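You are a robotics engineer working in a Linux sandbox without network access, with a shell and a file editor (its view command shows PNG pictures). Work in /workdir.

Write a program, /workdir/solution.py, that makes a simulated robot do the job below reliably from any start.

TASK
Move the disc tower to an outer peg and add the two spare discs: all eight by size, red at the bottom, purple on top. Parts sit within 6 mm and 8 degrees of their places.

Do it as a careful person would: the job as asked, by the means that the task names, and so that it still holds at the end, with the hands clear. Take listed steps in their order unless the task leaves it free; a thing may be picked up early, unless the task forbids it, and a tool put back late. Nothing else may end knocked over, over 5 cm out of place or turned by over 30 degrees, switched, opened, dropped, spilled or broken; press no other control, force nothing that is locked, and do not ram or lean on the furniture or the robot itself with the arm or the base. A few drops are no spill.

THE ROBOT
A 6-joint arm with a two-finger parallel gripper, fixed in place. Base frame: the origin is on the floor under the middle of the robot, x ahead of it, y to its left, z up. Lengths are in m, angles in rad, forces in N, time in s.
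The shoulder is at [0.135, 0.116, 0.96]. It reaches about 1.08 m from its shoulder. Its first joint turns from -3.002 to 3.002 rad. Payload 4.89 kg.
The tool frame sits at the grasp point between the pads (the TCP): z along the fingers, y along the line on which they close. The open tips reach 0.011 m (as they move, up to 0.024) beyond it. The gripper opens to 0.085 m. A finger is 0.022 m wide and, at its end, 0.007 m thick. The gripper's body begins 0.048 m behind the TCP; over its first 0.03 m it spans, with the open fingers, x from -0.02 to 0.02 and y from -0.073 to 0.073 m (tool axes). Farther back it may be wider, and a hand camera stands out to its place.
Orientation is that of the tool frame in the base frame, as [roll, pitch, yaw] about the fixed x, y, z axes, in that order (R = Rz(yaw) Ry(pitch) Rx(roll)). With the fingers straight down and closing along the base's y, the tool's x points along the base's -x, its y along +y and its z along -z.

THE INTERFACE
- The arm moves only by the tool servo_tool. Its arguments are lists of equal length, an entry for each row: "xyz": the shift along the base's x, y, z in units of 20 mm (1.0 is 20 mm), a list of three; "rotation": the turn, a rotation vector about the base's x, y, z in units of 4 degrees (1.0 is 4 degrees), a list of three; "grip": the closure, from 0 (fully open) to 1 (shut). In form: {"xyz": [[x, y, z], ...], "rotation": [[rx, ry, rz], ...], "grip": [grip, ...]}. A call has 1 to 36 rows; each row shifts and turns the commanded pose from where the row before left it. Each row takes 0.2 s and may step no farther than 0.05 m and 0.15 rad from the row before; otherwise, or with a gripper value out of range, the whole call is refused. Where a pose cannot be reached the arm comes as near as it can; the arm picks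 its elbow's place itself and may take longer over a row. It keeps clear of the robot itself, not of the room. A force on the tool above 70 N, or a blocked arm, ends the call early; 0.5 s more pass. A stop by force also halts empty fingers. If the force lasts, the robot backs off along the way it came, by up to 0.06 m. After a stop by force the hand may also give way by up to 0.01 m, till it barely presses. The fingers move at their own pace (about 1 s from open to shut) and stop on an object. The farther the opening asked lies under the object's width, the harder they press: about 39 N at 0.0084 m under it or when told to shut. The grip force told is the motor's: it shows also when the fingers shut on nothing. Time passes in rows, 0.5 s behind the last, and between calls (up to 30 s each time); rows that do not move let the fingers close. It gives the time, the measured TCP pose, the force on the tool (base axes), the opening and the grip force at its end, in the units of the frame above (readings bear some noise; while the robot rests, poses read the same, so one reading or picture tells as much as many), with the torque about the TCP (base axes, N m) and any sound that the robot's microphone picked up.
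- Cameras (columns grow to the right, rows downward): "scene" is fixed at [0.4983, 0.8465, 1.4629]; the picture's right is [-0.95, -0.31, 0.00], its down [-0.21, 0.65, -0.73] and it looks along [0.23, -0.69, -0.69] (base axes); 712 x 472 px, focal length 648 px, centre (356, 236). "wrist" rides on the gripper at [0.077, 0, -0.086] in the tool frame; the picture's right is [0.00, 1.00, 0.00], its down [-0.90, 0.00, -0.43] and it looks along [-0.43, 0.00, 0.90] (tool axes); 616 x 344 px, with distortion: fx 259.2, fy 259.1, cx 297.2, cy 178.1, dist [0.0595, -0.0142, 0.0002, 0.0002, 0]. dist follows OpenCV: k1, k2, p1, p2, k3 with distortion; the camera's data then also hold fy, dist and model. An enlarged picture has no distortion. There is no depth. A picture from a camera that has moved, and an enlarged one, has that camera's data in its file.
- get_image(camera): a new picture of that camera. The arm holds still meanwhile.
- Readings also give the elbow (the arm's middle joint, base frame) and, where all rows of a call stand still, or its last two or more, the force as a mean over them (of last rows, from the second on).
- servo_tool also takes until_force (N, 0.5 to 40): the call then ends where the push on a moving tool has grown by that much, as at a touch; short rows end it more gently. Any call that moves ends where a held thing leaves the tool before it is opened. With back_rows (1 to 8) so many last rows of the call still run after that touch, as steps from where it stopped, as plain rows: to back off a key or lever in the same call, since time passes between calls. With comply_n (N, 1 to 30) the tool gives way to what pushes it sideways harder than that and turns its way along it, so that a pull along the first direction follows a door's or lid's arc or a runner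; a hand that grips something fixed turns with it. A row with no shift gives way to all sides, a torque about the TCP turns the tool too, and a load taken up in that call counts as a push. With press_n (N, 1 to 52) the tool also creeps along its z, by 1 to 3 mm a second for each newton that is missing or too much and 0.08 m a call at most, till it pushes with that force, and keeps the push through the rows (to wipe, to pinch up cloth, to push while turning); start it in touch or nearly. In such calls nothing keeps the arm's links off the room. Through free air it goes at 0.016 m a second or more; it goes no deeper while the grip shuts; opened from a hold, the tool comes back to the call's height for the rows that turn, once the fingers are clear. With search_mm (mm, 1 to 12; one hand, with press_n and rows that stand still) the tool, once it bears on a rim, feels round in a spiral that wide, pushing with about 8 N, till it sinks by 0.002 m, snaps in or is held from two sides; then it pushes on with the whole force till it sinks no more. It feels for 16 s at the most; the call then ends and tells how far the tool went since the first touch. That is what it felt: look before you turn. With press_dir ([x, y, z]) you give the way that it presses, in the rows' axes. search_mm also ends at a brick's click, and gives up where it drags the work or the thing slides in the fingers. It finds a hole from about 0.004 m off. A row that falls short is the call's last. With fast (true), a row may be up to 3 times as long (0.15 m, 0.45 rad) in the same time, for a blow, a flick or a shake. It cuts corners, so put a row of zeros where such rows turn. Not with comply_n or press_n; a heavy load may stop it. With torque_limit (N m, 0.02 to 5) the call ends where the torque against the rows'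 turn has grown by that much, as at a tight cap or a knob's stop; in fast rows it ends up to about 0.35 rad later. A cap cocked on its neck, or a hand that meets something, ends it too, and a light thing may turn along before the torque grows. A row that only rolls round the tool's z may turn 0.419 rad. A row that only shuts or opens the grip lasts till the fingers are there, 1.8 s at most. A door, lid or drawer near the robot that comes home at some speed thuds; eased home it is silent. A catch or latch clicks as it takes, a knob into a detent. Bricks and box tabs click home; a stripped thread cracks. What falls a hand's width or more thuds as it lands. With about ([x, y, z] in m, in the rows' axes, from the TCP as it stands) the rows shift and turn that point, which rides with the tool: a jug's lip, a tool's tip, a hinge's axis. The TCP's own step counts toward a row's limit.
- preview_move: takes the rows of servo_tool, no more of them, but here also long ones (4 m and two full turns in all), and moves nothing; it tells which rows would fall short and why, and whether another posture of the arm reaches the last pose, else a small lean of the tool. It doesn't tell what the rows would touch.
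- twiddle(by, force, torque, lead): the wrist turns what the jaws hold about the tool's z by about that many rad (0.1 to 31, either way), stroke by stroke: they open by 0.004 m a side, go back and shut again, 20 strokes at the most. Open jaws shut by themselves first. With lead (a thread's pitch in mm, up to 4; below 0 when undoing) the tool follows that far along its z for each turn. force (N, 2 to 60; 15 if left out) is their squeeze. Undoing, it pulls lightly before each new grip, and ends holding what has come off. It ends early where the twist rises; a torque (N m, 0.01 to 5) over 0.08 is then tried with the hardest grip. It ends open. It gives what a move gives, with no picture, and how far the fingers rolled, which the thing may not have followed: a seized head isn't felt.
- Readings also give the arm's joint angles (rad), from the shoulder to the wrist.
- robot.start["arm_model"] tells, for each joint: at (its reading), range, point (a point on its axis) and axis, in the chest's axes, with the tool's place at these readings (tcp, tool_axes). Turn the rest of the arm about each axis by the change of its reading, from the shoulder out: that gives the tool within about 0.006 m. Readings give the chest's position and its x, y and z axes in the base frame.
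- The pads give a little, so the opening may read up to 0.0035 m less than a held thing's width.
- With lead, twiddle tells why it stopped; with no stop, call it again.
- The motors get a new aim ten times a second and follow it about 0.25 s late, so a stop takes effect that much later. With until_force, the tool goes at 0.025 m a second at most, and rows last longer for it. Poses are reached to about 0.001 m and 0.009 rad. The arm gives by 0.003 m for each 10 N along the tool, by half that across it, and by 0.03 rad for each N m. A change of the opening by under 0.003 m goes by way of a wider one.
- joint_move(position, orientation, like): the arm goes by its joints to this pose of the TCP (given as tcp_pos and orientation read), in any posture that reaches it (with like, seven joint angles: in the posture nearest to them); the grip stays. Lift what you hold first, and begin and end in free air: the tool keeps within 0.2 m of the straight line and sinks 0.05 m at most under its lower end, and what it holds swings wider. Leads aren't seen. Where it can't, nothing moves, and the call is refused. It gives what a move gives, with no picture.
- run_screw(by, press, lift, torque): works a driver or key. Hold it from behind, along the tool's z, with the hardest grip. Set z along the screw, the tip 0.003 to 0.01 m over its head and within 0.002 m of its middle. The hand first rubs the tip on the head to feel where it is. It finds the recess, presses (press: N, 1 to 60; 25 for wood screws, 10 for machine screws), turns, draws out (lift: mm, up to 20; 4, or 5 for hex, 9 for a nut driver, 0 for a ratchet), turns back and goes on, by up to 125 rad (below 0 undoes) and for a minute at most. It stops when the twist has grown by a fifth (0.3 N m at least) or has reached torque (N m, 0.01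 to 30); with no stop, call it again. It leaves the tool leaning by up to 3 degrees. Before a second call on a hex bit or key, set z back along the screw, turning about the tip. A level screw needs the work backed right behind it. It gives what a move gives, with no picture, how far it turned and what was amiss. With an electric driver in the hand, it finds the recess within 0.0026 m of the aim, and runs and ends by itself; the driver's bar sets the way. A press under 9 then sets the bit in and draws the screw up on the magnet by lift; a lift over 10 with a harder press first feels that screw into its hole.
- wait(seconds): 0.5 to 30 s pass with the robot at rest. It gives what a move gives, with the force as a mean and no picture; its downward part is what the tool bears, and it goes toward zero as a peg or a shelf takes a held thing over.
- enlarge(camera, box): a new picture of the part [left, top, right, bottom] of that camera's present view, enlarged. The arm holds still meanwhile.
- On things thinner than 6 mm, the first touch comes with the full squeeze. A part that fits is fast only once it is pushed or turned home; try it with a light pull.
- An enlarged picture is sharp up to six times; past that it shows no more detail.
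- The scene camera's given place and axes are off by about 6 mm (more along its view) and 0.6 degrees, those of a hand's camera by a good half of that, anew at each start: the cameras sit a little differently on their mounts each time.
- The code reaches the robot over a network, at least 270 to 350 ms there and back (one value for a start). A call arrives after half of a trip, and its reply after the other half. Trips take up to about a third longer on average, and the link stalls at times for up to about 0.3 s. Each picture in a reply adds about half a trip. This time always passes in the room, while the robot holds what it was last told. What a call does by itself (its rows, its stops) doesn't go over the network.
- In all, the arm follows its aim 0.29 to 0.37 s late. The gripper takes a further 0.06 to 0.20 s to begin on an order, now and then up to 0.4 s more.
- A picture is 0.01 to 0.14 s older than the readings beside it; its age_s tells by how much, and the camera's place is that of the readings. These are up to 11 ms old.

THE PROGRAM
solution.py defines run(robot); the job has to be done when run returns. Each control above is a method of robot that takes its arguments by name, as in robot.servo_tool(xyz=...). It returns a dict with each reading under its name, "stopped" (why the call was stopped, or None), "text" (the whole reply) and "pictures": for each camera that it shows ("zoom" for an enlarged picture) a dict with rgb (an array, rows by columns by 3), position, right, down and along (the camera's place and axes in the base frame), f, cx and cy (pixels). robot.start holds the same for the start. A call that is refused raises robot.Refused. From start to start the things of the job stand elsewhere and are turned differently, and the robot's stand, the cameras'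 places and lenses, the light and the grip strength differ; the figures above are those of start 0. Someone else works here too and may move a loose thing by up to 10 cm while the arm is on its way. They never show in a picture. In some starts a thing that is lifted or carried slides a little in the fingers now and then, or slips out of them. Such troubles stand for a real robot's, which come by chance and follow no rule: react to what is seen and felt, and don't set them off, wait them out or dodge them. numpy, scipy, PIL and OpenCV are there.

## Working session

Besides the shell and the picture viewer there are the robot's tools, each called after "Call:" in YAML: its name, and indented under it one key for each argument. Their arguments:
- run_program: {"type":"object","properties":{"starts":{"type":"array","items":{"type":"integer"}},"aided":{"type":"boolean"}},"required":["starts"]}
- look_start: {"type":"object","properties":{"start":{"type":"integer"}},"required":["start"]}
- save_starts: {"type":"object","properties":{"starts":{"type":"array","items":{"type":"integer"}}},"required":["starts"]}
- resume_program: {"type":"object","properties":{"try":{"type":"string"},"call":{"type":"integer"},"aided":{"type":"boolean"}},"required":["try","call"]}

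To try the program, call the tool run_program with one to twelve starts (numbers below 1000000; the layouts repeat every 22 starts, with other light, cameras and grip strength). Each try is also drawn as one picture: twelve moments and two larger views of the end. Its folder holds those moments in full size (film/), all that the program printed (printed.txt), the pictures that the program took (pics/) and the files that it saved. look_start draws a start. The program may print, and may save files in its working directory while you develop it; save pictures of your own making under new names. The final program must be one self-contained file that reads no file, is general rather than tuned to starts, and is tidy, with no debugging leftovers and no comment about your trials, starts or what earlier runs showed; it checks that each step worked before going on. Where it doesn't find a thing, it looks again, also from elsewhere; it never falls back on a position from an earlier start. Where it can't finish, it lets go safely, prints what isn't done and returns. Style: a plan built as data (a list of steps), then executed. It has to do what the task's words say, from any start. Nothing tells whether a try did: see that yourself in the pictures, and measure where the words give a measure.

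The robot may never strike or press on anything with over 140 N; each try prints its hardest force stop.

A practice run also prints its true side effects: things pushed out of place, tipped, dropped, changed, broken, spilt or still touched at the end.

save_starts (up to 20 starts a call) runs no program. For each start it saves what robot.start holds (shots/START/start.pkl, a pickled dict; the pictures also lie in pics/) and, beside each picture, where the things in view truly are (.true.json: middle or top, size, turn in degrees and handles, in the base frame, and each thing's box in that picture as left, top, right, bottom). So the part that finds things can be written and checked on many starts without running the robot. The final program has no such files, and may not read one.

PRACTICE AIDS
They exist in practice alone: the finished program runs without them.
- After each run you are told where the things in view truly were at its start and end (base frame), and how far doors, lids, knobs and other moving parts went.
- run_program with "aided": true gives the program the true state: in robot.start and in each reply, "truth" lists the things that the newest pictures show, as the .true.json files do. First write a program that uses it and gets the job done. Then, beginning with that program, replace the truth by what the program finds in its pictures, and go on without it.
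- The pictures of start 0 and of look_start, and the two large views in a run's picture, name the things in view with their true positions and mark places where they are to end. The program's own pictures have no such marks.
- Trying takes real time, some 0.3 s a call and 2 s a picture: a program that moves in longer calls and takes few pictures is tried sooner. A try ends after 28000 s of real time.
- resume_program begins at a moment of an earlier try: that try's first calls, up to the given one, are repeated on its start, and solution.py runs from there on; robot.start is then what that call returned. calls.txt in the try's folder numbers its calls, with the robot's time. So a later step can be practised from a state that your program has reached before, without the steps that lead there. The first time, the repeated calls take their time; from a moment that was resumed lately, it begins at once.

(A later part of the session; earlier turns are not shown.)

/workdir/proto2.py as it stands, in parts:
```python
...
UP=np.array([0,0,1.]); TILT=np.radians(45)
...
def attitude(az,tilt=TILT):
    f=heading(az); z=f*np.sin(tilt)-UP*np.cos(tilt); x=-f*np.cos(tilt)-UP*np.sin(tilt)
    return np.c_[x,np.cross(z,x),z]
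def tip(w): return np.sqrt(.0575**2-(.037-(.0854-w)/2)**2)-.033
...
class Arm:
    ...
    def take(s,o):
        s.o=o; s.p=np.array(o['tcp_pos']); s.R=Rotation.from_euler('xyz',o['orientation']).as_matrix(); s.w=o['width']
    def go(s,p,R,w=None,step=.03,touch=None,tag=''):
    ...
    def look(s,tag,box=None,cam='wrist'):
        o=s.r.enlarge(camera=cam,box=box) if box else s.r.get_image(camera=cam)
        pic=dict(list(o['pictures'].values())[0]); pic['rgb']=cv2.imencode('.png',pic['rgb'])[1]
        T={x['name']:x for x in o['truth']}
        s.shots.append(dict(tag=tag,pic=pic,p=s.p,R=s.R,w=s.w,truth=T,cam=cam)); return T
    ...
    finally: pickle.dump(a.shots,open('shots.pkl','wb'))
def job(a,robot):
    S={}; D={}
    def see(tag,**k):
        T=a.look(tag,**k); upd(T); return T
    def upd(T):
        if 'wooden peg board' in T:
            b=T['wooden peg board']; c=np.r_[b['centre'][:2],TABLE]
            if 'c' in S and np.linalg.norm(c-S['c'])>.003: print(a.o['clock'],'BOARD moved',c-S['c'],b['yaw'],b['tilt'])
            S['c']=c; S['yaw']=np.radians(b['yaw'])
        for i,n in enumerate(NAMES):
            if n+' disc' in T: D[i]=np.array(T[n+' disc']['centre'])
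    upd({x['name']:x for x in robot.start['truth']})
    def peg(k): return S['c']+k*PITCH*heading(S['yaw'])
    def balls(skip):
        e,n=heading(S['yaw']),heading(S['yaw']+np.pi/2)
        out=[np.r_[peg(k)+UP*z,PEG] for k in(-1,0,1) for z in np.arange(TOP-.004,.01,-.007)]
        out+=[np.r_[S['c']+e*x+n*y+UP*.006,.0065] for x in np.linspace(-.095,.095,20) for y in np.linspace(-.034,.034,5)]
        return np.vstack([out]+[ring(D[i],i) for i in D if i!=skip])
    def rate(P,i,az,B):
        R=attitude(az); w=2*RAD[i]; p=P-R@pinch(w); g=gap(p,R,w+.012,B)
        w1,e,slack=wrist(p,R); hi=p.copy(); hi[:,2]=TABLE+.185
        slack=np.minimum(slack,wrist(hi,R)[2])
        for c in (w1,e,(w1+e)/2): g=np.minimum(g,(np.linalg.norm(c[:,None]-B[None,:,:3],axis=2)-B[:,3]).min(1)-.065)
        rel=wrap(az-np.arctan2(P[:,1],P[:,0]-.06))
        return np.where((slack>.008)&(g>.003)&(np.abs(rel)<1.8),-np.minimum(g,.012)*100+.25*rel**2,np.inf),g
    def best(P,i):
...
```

```bash
cd /workdir; for s in 0 3 13 14; do echo == $s; grep -E "inhand|left the" runs/007_start$s/log.txt | cut -c1-230; done; sed -n 1,45p runs/007_start14/log.txt | cut -c1-200
```

```text
== 0
32 inhand small green [ 0.2  0.6 -0.2] 0 0.0344
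64 inhand pink [ 0.8 -0.5  0.3] 0 0.0386
97 inhand yellow [ 1.1  1.3 -0.3] 1 0.0431
130 inhand large green [0.4 0.3 0.4] 1 0.0488
164 inhand orange [-1.2 -0.2  0.5] 0 0.0534
198 inhand blue [ 0.2 -0.4 -0.7] 0 0.0583
231 inhand red [ 2.5  1.4 -3.2] 6 0.0602
267 inhand blue [-1.2 -1.  -0.2] 1 0.0579
302 inhand orange [ 0.4 -0.6 -1.6] 0 0.0519
336 inhand large green [ 3.   0.8 -1.8] 5 0.0472
368 inhand yellow [ 0.2 -0.5  0.9] 1 0.044
399 inhand pink [ 2.   0.8 -2.5] 7 0.038
428 inhand small green [ 2.3  0.5 -2.6] 5 0.0333
460 inhand purple [-1.9 -0.9  1. ] 4 0.0291
== 3
48 inhand small green [-0.2 -0.3  0. ] 1 0.0335
78 inhand pink [-3.4 -1.6 -0.6] 0 0.0382
109 inhand yellow [-0.5 -0.2 -0.5] 0 0.0441
141 inhand large green [-1.1 -0.7  1. ] 0 0.0488
174 inhand orange [ 0.7  0.7 -0. ] 0 0.0527
203 up err [  -1.1   -1.3 -122.4] F [0.2, -0.1, -1.1] w 0.0109 7.5 stopped in row 4: the held thing left the tool; the commanded pose is now the measured one ['stopped in row 4: the held thing left the tool; the commanded pose is 
229 inhand blue [-2.7 -0.7  1.5] 0 0.0565
261 inhand red [0.5 0.7 0.1] 0 0.063
294 inhand blue [-0.4  0.3  0.9] 0 0.0566
324 up err [  -1.3    0.2 -136. ] F [-0.1, -1.2, 1.0] w 0.0024 1.1 stopped in row 4: the held thing left the tool; the commanded pose is now the measured one ['stopped in row 4: the held thing left the tool; the commanded pose is 
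349 inhand orange [-0.5 -0.4  0.2] 0 0.0535
382 inhand large green [ 1.9  0.8 -0. ] 2 0.0482
413 inhand yellow [1.  1.  1.2] 1 0.0441
444 inhand pink [-1.1 -1.  -0. ] 0 0.0396
473 inhand small green [-0.9 -1.2  0.7] 0 0.0334
504 inhand purple [-1.4 -1.6 -0.2] 0 0.0296
== 13
36 inhand small green [-1.  -0.8  1. ] 1 0.0341
70 inhand pink [-1.  -0.9 -1.4] 4 0.038
103 inhand yellow [-1.4 -0.8  0.6] 0 0.044
140 inhand large green [ 0.4 -0.3 -1.8] 1 0.0478
177 inhand orange [ 1.   1.2 -0.3] 1 0.0527
212 inhand blue [-0.2 -2.9  0.2] 2 0.0564
243 up err [  1.3  -2.2 -20. ] F [-0.1, -0.1, 0.1] w 0.0151 1.1 stopped in row 14: the held thing left the tool; the commanded pose is now the measured one ['stopped in row 14: the held thing left the tool; the commanded pose is n
269 inhand red [-0.2  0.7 -1.4] 0 0.0607
304 inhand blue [ 0.1  0.5 -0.5] 0 0.057
338 inhand orange [0.3 0.5 0.2] 0 0.0527
372 inhand large green [-0.6  0.1 -0.9] 0 0.0486
403 inhand yellow [1.6 1.9 0.5] 0 0.0428
434 inhand pink [0.4 0.2 0.4] 0 0.0386
464 inhand small green [ 0.5 -0.2  1.6] 1 0.0345
494 inhand purple [ 0.7  0.1 -0.8] 4 0.0288
== 14
36 inhand small green [-0.9 -0.8 -0.3] 0 0.0332
71 across err [-31.5  84.    1.3] F [0.7, -1.0, 0.0] w 0.0 11.5 stopped in row 4: the held thing left the tool; the commanded pose is now the measured one ['stopped in row 4: the held thing left the tool; the commanded pose is now
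1  err [ 0.  -0.2  0. ] F [-0.1, 0.6, -0.1] w 0.0852 0.0 None ['mean force: [-0.09, -0.12, -0.08]']
5 survey err [ 1.2 -0.  -1. ] F [0.4, -0.3, 0.4] w 0.0852 0.0 None []
8 calib err [0.9 0.6 0.8] F [0.7, 0.1, -0.9] w 0.0852 0.1 None []
11 calib err [ 0.4 -1.6  0.5] F [1.2, 0.4, -0.1] w 0.0852 0.1 None []
14 calib err [ 0.3 -0.5  1.3] F [0.3, 1.0, 0.3] w 0.0852 0.1 None []
17 calib err [-0.  -0.2  0.6] F [-0.5, -0.4, 0.1] w 0.0852 0.1 None []
17 spot small green [0.73    0.484   0.78765] 29.55858175407479 -0.9194546589623993 -0.016287844198307064
17 best small green -45.0 (array([-0.25135294]), array([0.00675368]))
25 over err [ 0.1 -1.   0.3] F [0.2, -0.2, -0.5] w 0.0475 0.1 None []
29 down err [-0.3 -0.4  0.1] F [-0.4, -0.4, -0.1] w 0.0475 0.1 None []
31 grip 0.0332 30.4 [0.7, 0.4, 0.2]
33 up err [-0.3  0.1  1.1] F [0.9, 0.3, -0.2] w 0.0332 30.4 None []
36 across err [-1.2 -0.2  0.3] F [-0.1, 0.5, 0.1] w 0.0332 30.5 None []
36 inhand small green [-0.9 -0.8 -0.3] 0 0.0332
44 lower err [0.7 0.5 0.9] F [0.0, 0.3, 0.0] w 0.0332 30.5 None []
47 set err [0.5 0.5 2.2] F [-0.3, -0.3, 1.0] w 0.0332 30.9 stopped in row 9: the force on the tool changed by as much as was asked; the commanded pose now lies on the row's line, as far along as the t
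49 grip 0.0472 0.1 [0.4, -0.4, -0.1]
50  err [-0.3  0.  -0.6] F [-0.3, 0.8, -0.2] w 0.0472 0.0 None []
53 leave err [-0.3 -0.3 -0.4] F [-0.7, 0.5, 0.0] w 0.0472 0.0 None []
53 spot pink [0.83    0.324   0.78765] 29.55858175407479 -0.9001865992475705 -0.05259498501930618
53 best pink -51.0 (array([-0.19993304]), array([0.00693422]))
60 over err [-0.7 -0.7  0.6] F [-0.3, -0.2, -0.3] w 0.0518 0.1 None []
65 down err [-0.3 -0.2  1.8] F [0.6, 0.8, 0.0] w 0.0518 0.1 None []
67 grip 0.0391 30.6 [0.2, -0.2, 1.0]
70 up err [-0.3 -0.6  0.9] F [0.2, 0.0, -0.2] w 0.0391 30.6 None []
71 across err [-31.5  84.    1.3] F [0.7, -1.0, 0.0] w 0.0 11.5 stopped in row 4: the held thing left the tool; the commanded pose is now the measured one ['stopped in row 4: the held thing left the t
74 grip 0.052 0.0 [-0.4, 0.1, -0.1]
75  err [-0.8  1.  -0.4] F [-0.4, -0.3, -0.4] w 0.052 0.1 None []
78 survey err [-1.   1.2 -0.8] F [-0.5, 0.0, 0.2] w 0.052 0.1 None []
78 spot pink [0.83    0.324   0.78765] 29.55858175407479 -0.9001865992475705 -0.05259498501930618
78 best pink -24.000000000000004 (array([-1.19999062]), array([0.76737038]))
88 over err [42.1 62.6 20.1] F [-0.1, 0.7, 0.2] w 0.052 0.0 None ["out of reach, approached as far as the arm can: row 19 (row 19: the arm would meet the robot's body; short by 0.019 m and 0.035 rad)"
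89 hover err [ 42.1  62.6 908.1] F [-0.5, 0.5, -0.4] w 0.052 0.1 None ["out of reach, approached as far as the arm can: row 1 (row 1: the arm would meet the robot's body; short by 0.03 m and 0.0 rad)"
91 down err [ 42.1  62.6 176.4] F [-0.5, 0.3, 0.1] w 0.052 0.0 None ["out of reach, approached as far as the arm can: row 1 (row 1: the arm would meet the robot's body; short by 0.009 m and 0.0 rad)"]
93  err [ 0.   0.  11.9] F [0.4, 0.3, -0.4] w 0.052 0.0 None ["out of reach, approached as far as the arm can: row 1 (row 1: the arm would meet the robot's body; short by 0.006 m and 0.07 rad)"]
93 best pink -21.0 (array([-1.19949293]), array([0.76734049]))
94 over err [41.2 63.  20.1] F [-0.2, -0.2, 0.0] w 0.052 0.0 None ["out of reach, approached as far as the arm can: row 1 (row 1: the arm would meet the robot's body; short by 0.026 m and 0.035 rad)"]
95 hover err [ 41.2  63.  911.1] F [0.7, -0.3, -0.6] w 0.052 0.0 None ["out of reach, approached as far as the arm can: row 1 (row 1: the arm would meet the robot's body; short by 0.03 m and 0.0 rad)"
97 down err [ 41.2  63.  176.4] F [0.3, -0.4, -0.6] w 0.052 0.1 None ["out of reach, approached as far as the arm can: row 1 (row 1: the arm would meet the robot's body; short by 0.01 m and 0.0 rad)"]
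99  err [ 0.   0.  11.9] F [-0.9, -0.3, 0.0] w 0.052 0.1 None ["out of reach, approached as far as the arm can: row 1 (row 1: the arm would meet the robot's body; short by 0.012 m and 0.105 rad)"]
99 best pink -21.0 (array([-1.19949293]), array([0.76734049]))
100 over err [41.2 63.  20.1] F [-1.4, 0.8, -0.2] w 0.052 0.0 None ["out of reach, approached as far as the arm can: row 1 (row 1: the arm would meet the robot's body; short by 0.026 m and 0.035 rad)"
101 hover err [ 41.2  63.  911.1] F [-0.6, -0.3, -0.7] w 0.052 0.0 None ["out of reach, approached as far as the arm can: row 1 (row 1: the arm would meet the robot's body; short by 0.03 m and 0.0 rad
103 down err [ 41.2  63.  176.4] F [0.0, 0.7, 0.6] w 0.052 0.0 None ["out of reach, approached as far as the arm can: row 1 (row 1: the arm would meet the robot's body; short by 0.01 m and 0.0 rad)"]
105  err [ 0.   0.  11.9] F [0.4, -0.5, 0.7] w 0.052 0.1 None ["out of reach, approached as far as the arm can: row 1 (row 1: the arm would meet the robot's body; short by 0.012 m and 0.105 rad)"]
```

View /workdir/runs/007_start14/film.png

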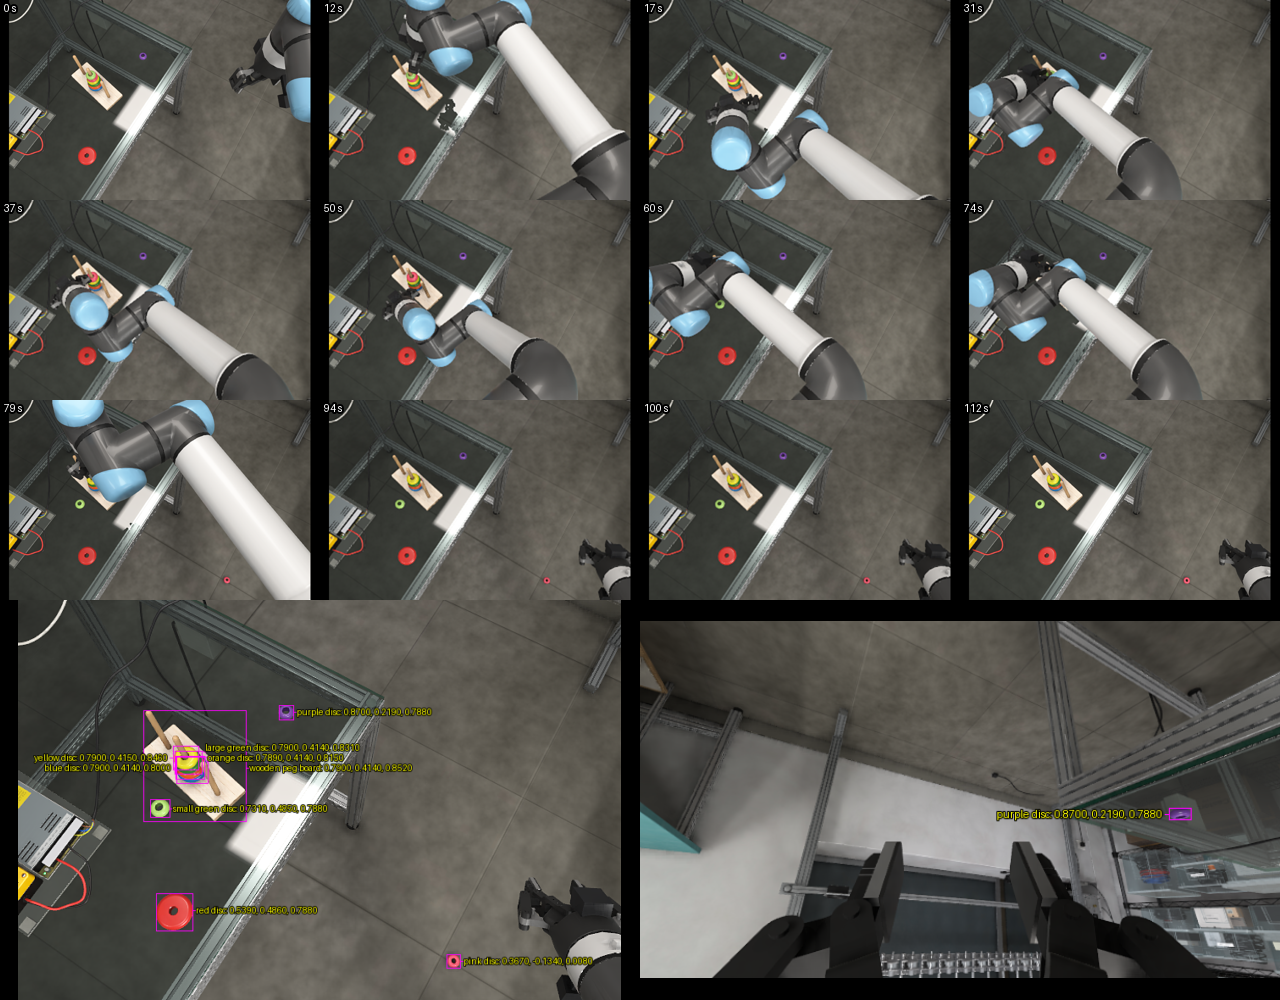

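```bash
cd /workdir; for s in 0 3 13; do echo == $s; python3 - <<E
import re
out=''
for l in open('runs/007_start$s/log.txt'):
    t=l.split()
    if t[1]=='down': print(out); out='down '+re.search(r'\[.*?\]',l).group(0).ljust(17); g=0
    elif t[1]=='grip' and out and g==0: out+=' grip '+t[2]+' '+t[3]; g=1
    elif t[1] in('up','across','lower'): out+=' '+t[1]+' '+re.search(r' w (\S+)',l).group(1)
    elif t[1]=='inhand': out+=' | '+' '.join(t[2:-1])+' |'
    elif t[1]=='set': out+=' set '+re.search(r'\[.*?\]',l).group(0).split()[-1]
print(out)
E
done; cat > shots.py <<'E'
import pickle,cv2,numpy as np
def load(run):
    S=pickle.load(open(f'runs/{run}/shots.pkl','rb'))
    for s in S: s['pic']['rgb']=cv2.imdecode(s['pic']['rgb'],1)
    return S
def tile(ims,n,out='t.png',scale=1):
    h=max(i.shape[0] for i in ims); w=max(i.shape[1] for i in ims)
    ims=[cv2.copyMakeBorder(i,0,h-i.shape[0],0,w-i.shape[1],0) for i in ims]
    while len(ims)%n: ims.append(np.zeros_like(ims[0]))
    m=np.vstack([np.hstack(ims[k:k+n]) for k in range(0,len(ims),n)])
    cv2.imwrite(out,cv2.resize(m,None,fx=scale,fy=scale,interpolation=cv2.INTER_AREA)[...,::-1])
E
python3 -c "
from shots import *
S=load('007_start0'); tile([s['pic']['rgb'] for s in S if s['tag'].startswith('held')][2:],3,scale=.75)"
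```

```text
== 0

down [-0.9 -1.1 -0.2]  grip 0.0344 38.7 up 0.0344 across 0.0344 | small green [ 0.2 0.6 -0.2] 0 | lower 0.0344 set 1.6]
down [ 0.1  1.  -0.2]  grip 0.0386 39.0 up 0.0386 across 0.0386 | pink [ 0.8 -0.5 0.3] 0 | lower 0.0386 set 2.5]
down [-0.7  0.   0.4]  grip 0.0431 37.8 up 0.0431 across 0.0431 | yellow [ 1.1 1.3 -0.3] 1 | lower 0.0431 set 2.6]
down [-0.2 -0.7 -0.6]  grip 0.0488 37.9 up 0.0488 across 0.0488 | large green [0.4 0.3 0.4] 1 | lower 0.0488 set 2.1]
down [ 0.6  0.1 -0.1]  grip 0.0534 38.4 up 0.0534 across 0.0534 | orange [-1.2 -0.2 0.5] 0 | lower 0.0534 set 2.1]
down [0.6 0.2 0.5]     grip 0.0583 38.4 up 0.0583 across 0.0583 | blue [ 0.2 -0.4 -0.7] 0 | lower 0.0583 set 1.7]
down [-0.3 -1.3 -0.4]  grip 0.0615 36.9 up 0.0602 across 0.0602 | red [ 2.5 1.4 -3.2] 6 | lower 0.0602 set 4.3]
down [-0.1 -0.2  0.5]  grip 0.0579 37.6 up 0.0579 across 0.0579 | blue [-1.2 -1. -0.2] 1 | lower 0.0579 set 2.2]
down [-0.2  0.9  0.9]  grip 0.0519 38.3 up 0.0519 across 0.0519 | orange [ 0.4 -0.6 -1.6] 0 | lower 0.0519 set 1.8]
down [-1.1 -0.4 -0. ]  grip 0.0481 36.9 up 0.0472 across 0.0472 | large green [ 3. 0.8 -1.8] 5 | lower 0.0472 set 4.6]
down [ 0.4 -0.6 -0.9]  grip 0.044 38.1 up 0.044 across 0.044 | yellow [ 0.2 -0.5 0.9] 1 | lower 0.044 set 2.2]
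down [-1.3  0.4  1. ]  grip 0.0385 36.8 up 0.038 across 0.038 | pink [ 2. 0.8 -2.5] 7 | lower 0.038 set 3.3]
down [-0.6 -0.7  1.1]  grip 0.0337 39.0 up 0.0333 across 0.0333 | small green [ 2.3 0.5 -2.6] 5 | lower 0.0333 set 3.2]
down [0.4 0.1 0.4]     grip 0.0297 39.0 up 0.0297 across 0.0291 | purple [-1.9 -0.9 1. ] 4 | lower 0.0291 set 3.1]
== 3

down [-1.9 -1.3  0.7]  grip 0.0 27.3
down [-0.7 -0.1  0.4]  grip 0.0335 44.9 up 0.0335 across 0.0335 | small green [-0.2 -0.3 0. ] 1 | lower 0.0335 set 2.6]
down [1.9 2.  0.8]     grip 0.0382 45.0 up 0.0382 across 0.0382 | pink [-3.4 -1.6 -0.6] 0 | lower 0.0379 set 2.2]
down [-0.6  0.9  1. ]  grip 0.0441 43.4 up 0.0441 across 0.0441 | yellow [-0.5 -0.2 -0.5] 0 | lower 0.0441 set 2.2]
down [ 1.4  1.3 -0.4]  grip 0.0488 43.6 up 0.0488 across 0.0488 | large green [-1.1 -0.7 1. ] 0 | lower 0.0488 set 2.7]
down [-0.7  0.9  0.2]  grip 0.0527 44.0 up 0.0527 across 0.0527 | orange [ 0.7 0.7 -0. ] 0 | lower 0.0527 set 2.3]
down [-1.5  0.5  2.7]  grip 0.0568 42.6 up 0.0109
down [ 2.8  2.3 -1.3]  grip 0.0565 43.3 up 0.0565 across 0.0565 | blue [-2.7 -0.7 1.5] 0 | lower 0.0565 set 2.5]
down [-0.9  0.2 -0.4]  grip 0.063 44.1 up 0.063 across 0.063 | red [0.5 0.7 0.1] 0 | lower 0.063 set 2.1]
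down [-0.2 -1.1 -0.7]  grip 0.0566 43.7 up 0.0566 across 0.0566 | blue [-0.4 0.3 0.9] 0 | lower 0.0566 set 2.3]
down [-1.2 -0.4  2. ]  grip 0.0523 42.4 up 0.0024
down [ 0.9  0.5 -0.3]  grip 0.0535 43.5 up 0.0535 across 0.0535 | orange [-0.5 -0.4 0.2] 0 | lower 0.0535 set ]
down [ 0.1 -2.  -0.5]  grip 0.0482 43.8 up 0.0482 across 0.0482 | large green [ 1.9 0.8 -0. ] 2 | lower 0.0482 set 2.9]
down [-0.8 -1.1 -2.5]  grip 0.0441 43.1 up 0.0441 across 0.0441 | yellow [1. 1. 1.2] 1 | lower 0.0441 set 1.6]
down [1.1 0.5 0.3]     grip 0.0396 44.2 up 0.0396 across 0.0396 | pink [-1.1 -1. -0. ] 0 | lower 0.0396 set 2.8]
down [ 0.8  1.9 -0.5]  grip 0.0334 44.9 up 0.0334 across 0.0334 | small green [-0.9 -1.2 0.7] 0 | lower 0.0334 set 2.1]
down [-0.4  2.4 -0.4]  grip 0.0296 44.8 up 0.0296 across 0.0296 | purple [-1.4 -1.6 -0.2] 0 | lower 0.0296 set 1.4]
== 13

down [-0.9  0.3 -1. ]  grip 0.0341 33.7 up 0.0341 across 0.0341 | small green [-1. -0.8 1. ] 1 | lower 0.0341 set 2.2]
down [2.3 2.1 0.5]     grip 0.0386 33.6 up 0.0386 across 0.038 | pink [-1. -0.9 -1.4] 4 | lower 0.038 set 3.6]
down [0.2 1.5 0.1]     grip 0.044 34.3 up 0.044 across 0.044 | yellow [-1.4 -0.8 0.6] 0 | lower 0.0435 set 2.3]
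down [0.6 0.3 1.8]     grip 0.0478 33.1 up 0.0478 across 0.0478 | large green [ 0.4 -0.3 -1.8] 1 | lower 0.0478 set 2.6]
down [ 0.1 -1.  -0.3]  grip 0.0527 33.3 up 0.0527 across 0.0527 | orange [ 1. 1.2 -0.3] 1 | lower 0.0527 set 2.3]
down [-0.7 -0.2 -1.3]  grip 0.0575 32.7 up 0.0575 across 0.0564 | blue [-0.2 -2.9 0.2] 2 | lower 0.0561 set 3.2]
down [ 0.5 -1.7 -0.1]  grip 0.0625 32.8 up 0.0151
down [-0.   0.1  0.9]  grip 0.0607 33.8 up 0.0607 across 0.0607 | red [-0.2 0.7 -1.4] 0 | lower 0.0607 set 1.7]
down [-0.3  0.4 -0.1]  grip 0.057 33.4 up 0.057 across 0.057 | blue [ 0.1 0.5 -0.5] 0 | lower 0.057 set 2.1]
down [-0.1 -1.4 -0.1]  grip 0.0527 33.7 up 0.0527 across 0.0527 | orange [0.3 0.5 0.2] 0 | lower 0.0527 set 2.5]
down [1.3 0.3 0.3]     grip 0.0486 33.0 up 0.0486 across 0.0486 | large green [-0.6 0.1 -0.9] 0 | lower 0.0486 set 1.9]
down [-1.6 -2.4 -0.6]  grip 0.0428 33.2 up 0.0428 across 0.0428 | yellow [1.6 1.9 0.5] 0 | lower 0.0428 set 1.9]
down [-1.2  0.1 -0.2]  grip 0.0386 33.5 up 0.0386 across 0.0386 | pink [0.4 0.2 0.4] 0 | lower 0.0386 set 2.3]
down [ 0.6 -0.5 -1.1]  grip 0.0345 34.1 up 0.0345 across 0.0345 | small green [ 0.5 -0.2 1.6] 1 | lower 0.0345 set 2.4]
down [-0.3 -0.8  0.4]  grip 0.0291 34.3 up 0.0288 across 0.0288 | purple [ 0.7 0.1 -0.8] 4 | lower 0.0288 set 2.7]
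```

View /workdir/t.png

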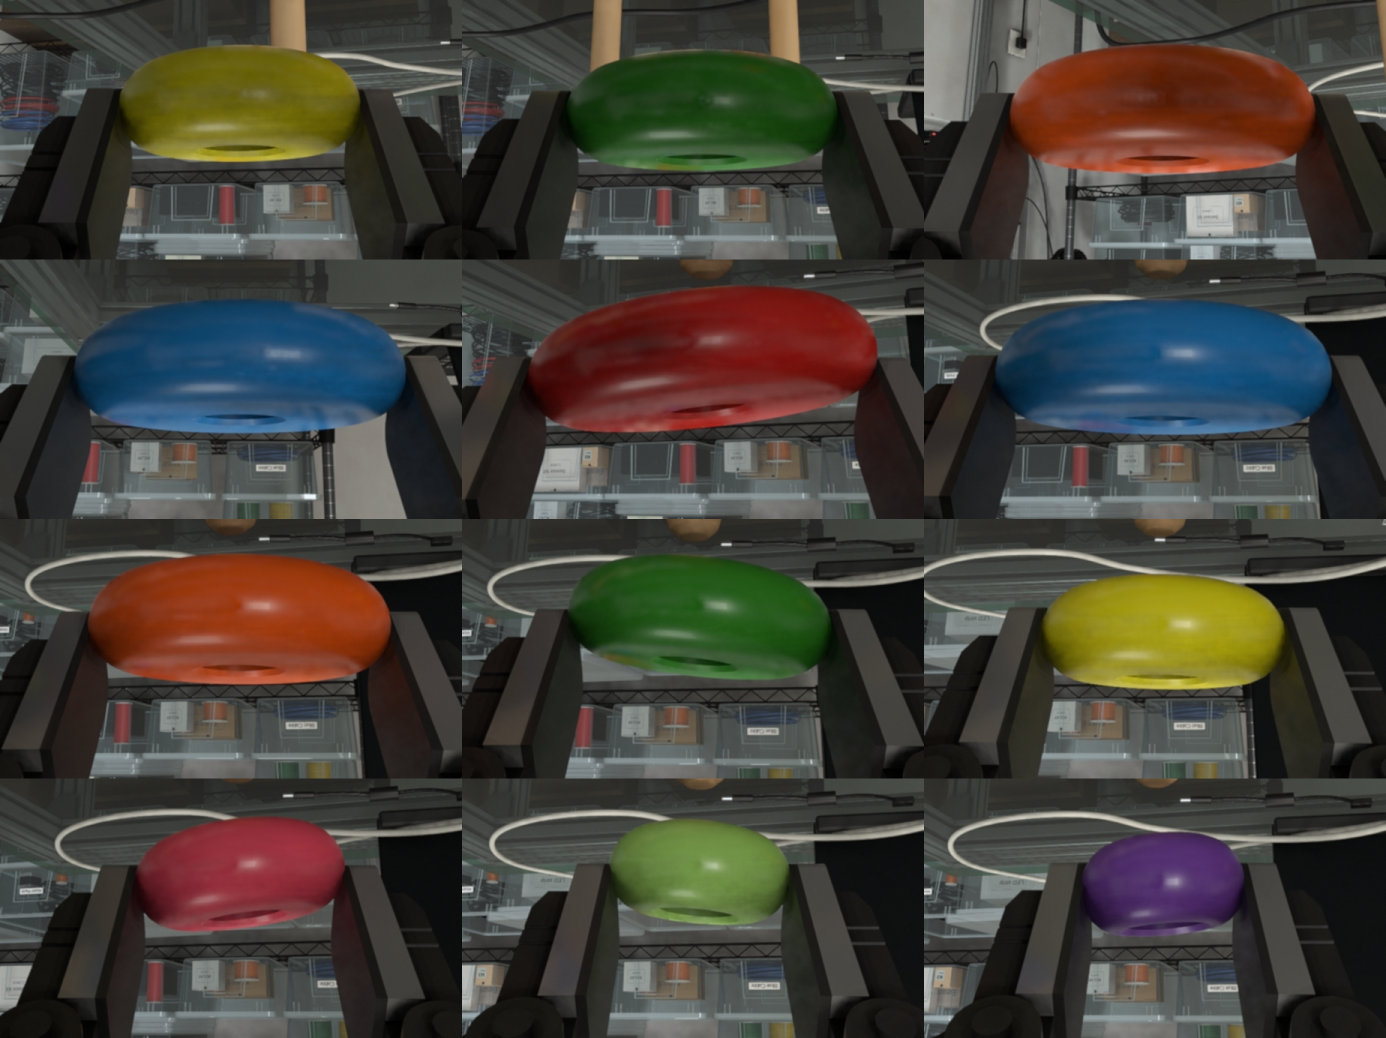

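```bash
cd /workdir; python3 - <<'E'
s=open('proto2.py').read()
s=s[:s.index('def job')]+'''
def job(a,robot):
    P=np.array([.60,.33,TABLE]); az=.6
    a.go(np.r_[a.p[:2],1.08],a.R)
    a.go(P+UP*.2,attitude(az,0))
    for tilt,w in ((0,.03),(0,.045),(0,.063),(0,.075),(15,.045),(30,.045),(45,.03),(45,.045),(45,.063),(45,.075)):
        t=np.radians(tilt); R=attitude(az,t); k=np.array([.011*(tilt>0),0,tip(w)])
        a.go(P+UP*.02-R@k,R,w); a.go(P+UP*.004-R@k,R); out=[]
        for n in range(16):
            a.go(a.ap-UP*.0006,R)
            o=robot.wait(seconds=1); a.take(o)
            out.append((round(float((a.p+a.R@k)[2]-TABLE)*1000,1),round(o['force'][2],1)))
            if o['force'][2]>5: break
        print(tilt,w,a.w,out[-6:])
        if w==.045 and tilt==45: a.look('z',box=[207,175,387,275])
        a.go(P+UP*.02-R@k,R)
    a.go(a.p+UP*.15,R)
'''
open('solution.py','w').write(s)
E
```

```text
(no output)
```

Call:
run_program:
  starts: [8]
  aided: true

```text
start 8: the program ran to its end; ended at 495 s after 338 calls; force stops 0; side effects: none; picture: runs/008_start8/film.png
truly, at the start (base frame, m): wooden peg board middle [0.766, 0.51, 0.852], turned -70.0 degrees; red disc middle [0.556, 0.588, 0.788], turned 63.0 degrees; blue disc middle [0.765, 0.51, 0.8], turned -67.0 degrees; orange disc middle [0.766, 0.511, 0.815], turned -50.0 degrees; large green disc middle [0.765, 0.51, 0.831], turned -33.0 degrees; yellow disc middle [0.766, 0.51, 0.846], turned -16.0 degrees; pink disc middle [0.765, 0.511, 0.861], turned 1.0 degrees; small green disc middle [0.766, 0.51, 0.876], turned 18.0 degrees; purple disc middle [0.833, 0.328, 0.788], turned 78.0 degrees
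truly, at the end (base frame, m): wooden peg board middle [0.766, 0.51, 0.852], turned -70.0 degrees; red disc middle [0.556, 0.588, 0.788], turned 63.0 degrees; blue disc middle [0.765, 0.51, 0.8], turned -67.0 degrees; orange disc middle [0.766, 0.511, 0.815], turned -50.0 degrees; large green disc middle [0.765, 0.51, 0.831], turned -33.0 degrees; yellow disc middle [0.766, 0.51, 0.846], turned -16.0 degrees; pink disc middle [0.765, 0.511, 0.861], turned 1.0 degrees; small green disc middle [0.766, 0.51, 0.876], turned 18.0 degrees; purple disc middle [0.833, 0.328, 0.788], turned 78.0 degrees
truly, parts that move: terminal cover turns from 0 (shut) to 85 (open) degrees: -0 at the start, -0 to -0 on the way, -0 at the end
0 0.03 0.0296 [(-2.6, -0.2), (-2.6, 1.0), (-3.5, -0.1), (-4.6, -0.2), (-5.4, 0.5), (-5.4, 1.0)]
0 0.045 0.0452 [(-2.3, -0.7), (-3.5, -0.2), (-4.3, -0.3), (-4.3, -1.1), (-4.3, 0.1), (-5.5, 0.1)]
0 0.063 0.0634 [(-0.4, 1.6), (-0.4, 3.1), (-0.4, 4.7), (-0.4, 3.8), (-0.4, 4.5), (-0.7, 5.7)]
0 0.075 0.0759 [(-0.4, 2.7), (-0.4, 1.5), (-0.7, 4.2), (-0.7, 4.1), (-1.1, 4.8), (-1.6, 7.1)]
15 0.045 0.0451 [(-3.3, -0.5), (-3.7, 2.1), (-3.7, 1.8), (-3.7, 3.3), (-4.1, 4.3), (-4.1, 4.8)]
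30 0.045 0.045 [(-3.1, -0.4), (-4.5, 0.4), (-4.5, 0.3), (-4.5, -0.3), (-5.2, -0.6), (-6.1, 0.7)]
45 0.03 0.0301 [(-2.3, 0.5), (-3.2, 0.3), (-3.4, 0.3), (-4.4, 0.0), (-5.4, 0.2), (-5.9, -0.7)]
45 0.045 0.0448 [(-3.2, 0.3), (-3.1, 0.4), (-4.2, 0.3), (-5.1, 0.4), (-5.1, 0.0), (-6.2, -0.4)]
45 0.063 0.0628 [(-2.5, -0.2), (-3.8, 0.6), (-3.8, 0.3), (-4.5, -0.4), (-5.6, 0.3), (-5.6, -0.2)]
45 0.075 0.0746 [(-3.1, -0.6), (-3.2, 0.1), (-4.4, 0.1), (-4.4, -1.1), (-5.3, 0.0), (-5.3, -0.5)]
```

```bash
cd /workdir; sed -i 's/P=np.array(\[.60,.33,TABLE\])/P=np.array([.675,.455,TABLE])/' solution.py
```

```text
(no output)
```

Call:
run_program:
  starts: [8]

```text
start 8: the program crashed; ended at 288 s after 196 calls; force stops 0; side effects: none; picture: runs/009_start8/film.png
truly, at the start (base frame, m): wooden peg board middle [0.766, 0.51, 0.852], turned -70.0 degrees; red disc middle [0.556, 0.588, 0.788], turned 63.0 degrees; blue disc middle [0.765, 0.51, 0.8], turned -67.0 degrees; orange disc middle [0.766, 0.511, 0.815], turned -50.0 degrees; large green disc middle [0.765, 0.51, 0.831], turned -33.0 degrees; yellow disc middle [0.766, 0.51, 0.846], turned -16.0 degrees; pink disc middle [0.765, 0.511, 0.861], turned 1.0 degrees; small green disc middle [0.766, 0.51, 0.876], turned 18.0 degrees; purple disc middle [0.833, 0.328, 0.788], turned 78.0 degrees
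truly, at the end (base frame, m): wooden peg board middle [0.766, 0.51, 0.852], turned -70.0 degrees; red disc middle [0.556, 0.588, 0.788], turned 63.0 degrees; blue disc middle [0.765, 0.51, 0.8], turned -67.0 degrees; orange disc middle [0.766, 0.511, 0.815], turned -50.0 degrees; large green disc middle [0.765, 0.51, 0.831], turned -33.0 degrees; yellow disc middle [0.766, 0.51, 0.846], turned -16.0 degrees; pink disc middle [0.765, 0.511, 0.861], turned 1.0 degrees; small green disc middle [0.766, 0.51, 0.876], turned 18.0 degrees; purple disc middle [0.833, 0.328, 0.788], turned 78.0 degrees; terminal cover middle [0.662, 0.756, 0.816], turned to -0.0 degrees (shut 0.0, open 85.0); mains cord middle [0.986, 0.603, 0.783]; power unit middle [0.678, 0.839, 0.818], turned -45.0 degrees
truly, parts that move: terminal cover turns from 0 (shut) to 85 (open) degrees: -0 at the start, -0 to -0 on the way, -0 at the end
0 0.03 0.0296 [(2.0, -0.5), (0.8, -0.2), (-0.1, 0.7), (-0.3, 2.0), (-0.3, 2.0), (-0.3, 5.6)]
0 0.045 0.0447 [(-0.2, -0.2), (-0.2, -0.1), (-0.3, 2.8), (-0.3, 4.8), (-0.4, 4.9), (-0.4, 7.0)]
0 0.063 0.0633 [(-0.2, 0.2), (-0.2, 3.8), (-0.2, 2.7), (-0.3, 4.2), (-0.3, 4.2), (-0.4, 6.2)]
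0 0.075 0.0757 [(-0.4, 2.2), (-0.4, 2.4), (-0.4, 3.2), (-0.5, 4.6), (-0.5, 4.4), (-0.6, 6.8)]
15 0.045 0.0453 [(0.2, 1.0), (-0.1, 2.9), (-0.1, 1.9), (-0.1, 3.6), (-0.2, 4.2), (-0.2, 6.8)]
30 0.045 0.0448 [(0.3, -0.4), (-0.3, 1.1), (-0.3, 2.5), (-0.3, 4.9), (-0.3, 4.2), (-0.3, 5.2)]
45 0.03 0.03 [(-0.2, 2.6), (-0.2, 2.6), (-0.2, 2.3), (-0.2, 4.4), (-0.2, 4.1), (-0.2, 5.8)]
45 0.045 0.045 [(-0.2, 2.0), (-0.2, 1.3), (-0.1, 2.5), (-0.1, 2.4), (-0.2, 4.0), (-0.2, 6.2)]
Traceback (most recent call last):
  File "solution.py", line 65, in run
    try: job(a,robot)
         ~~~^^^^^^^^^
  File "solution.py", line 81, in job
    if w==.045 and tilt==45: a.look('z',box=[207,175,387,275])
                             ~~~~~~^^^^^^^^^^^^^^^^^^^^^^^^^^^
  File "solution.py", line 61, in look
    T={x['name']:x for x in o['truth']}
                            ~^^^^^^^^^
KeyError: 'truth'
```

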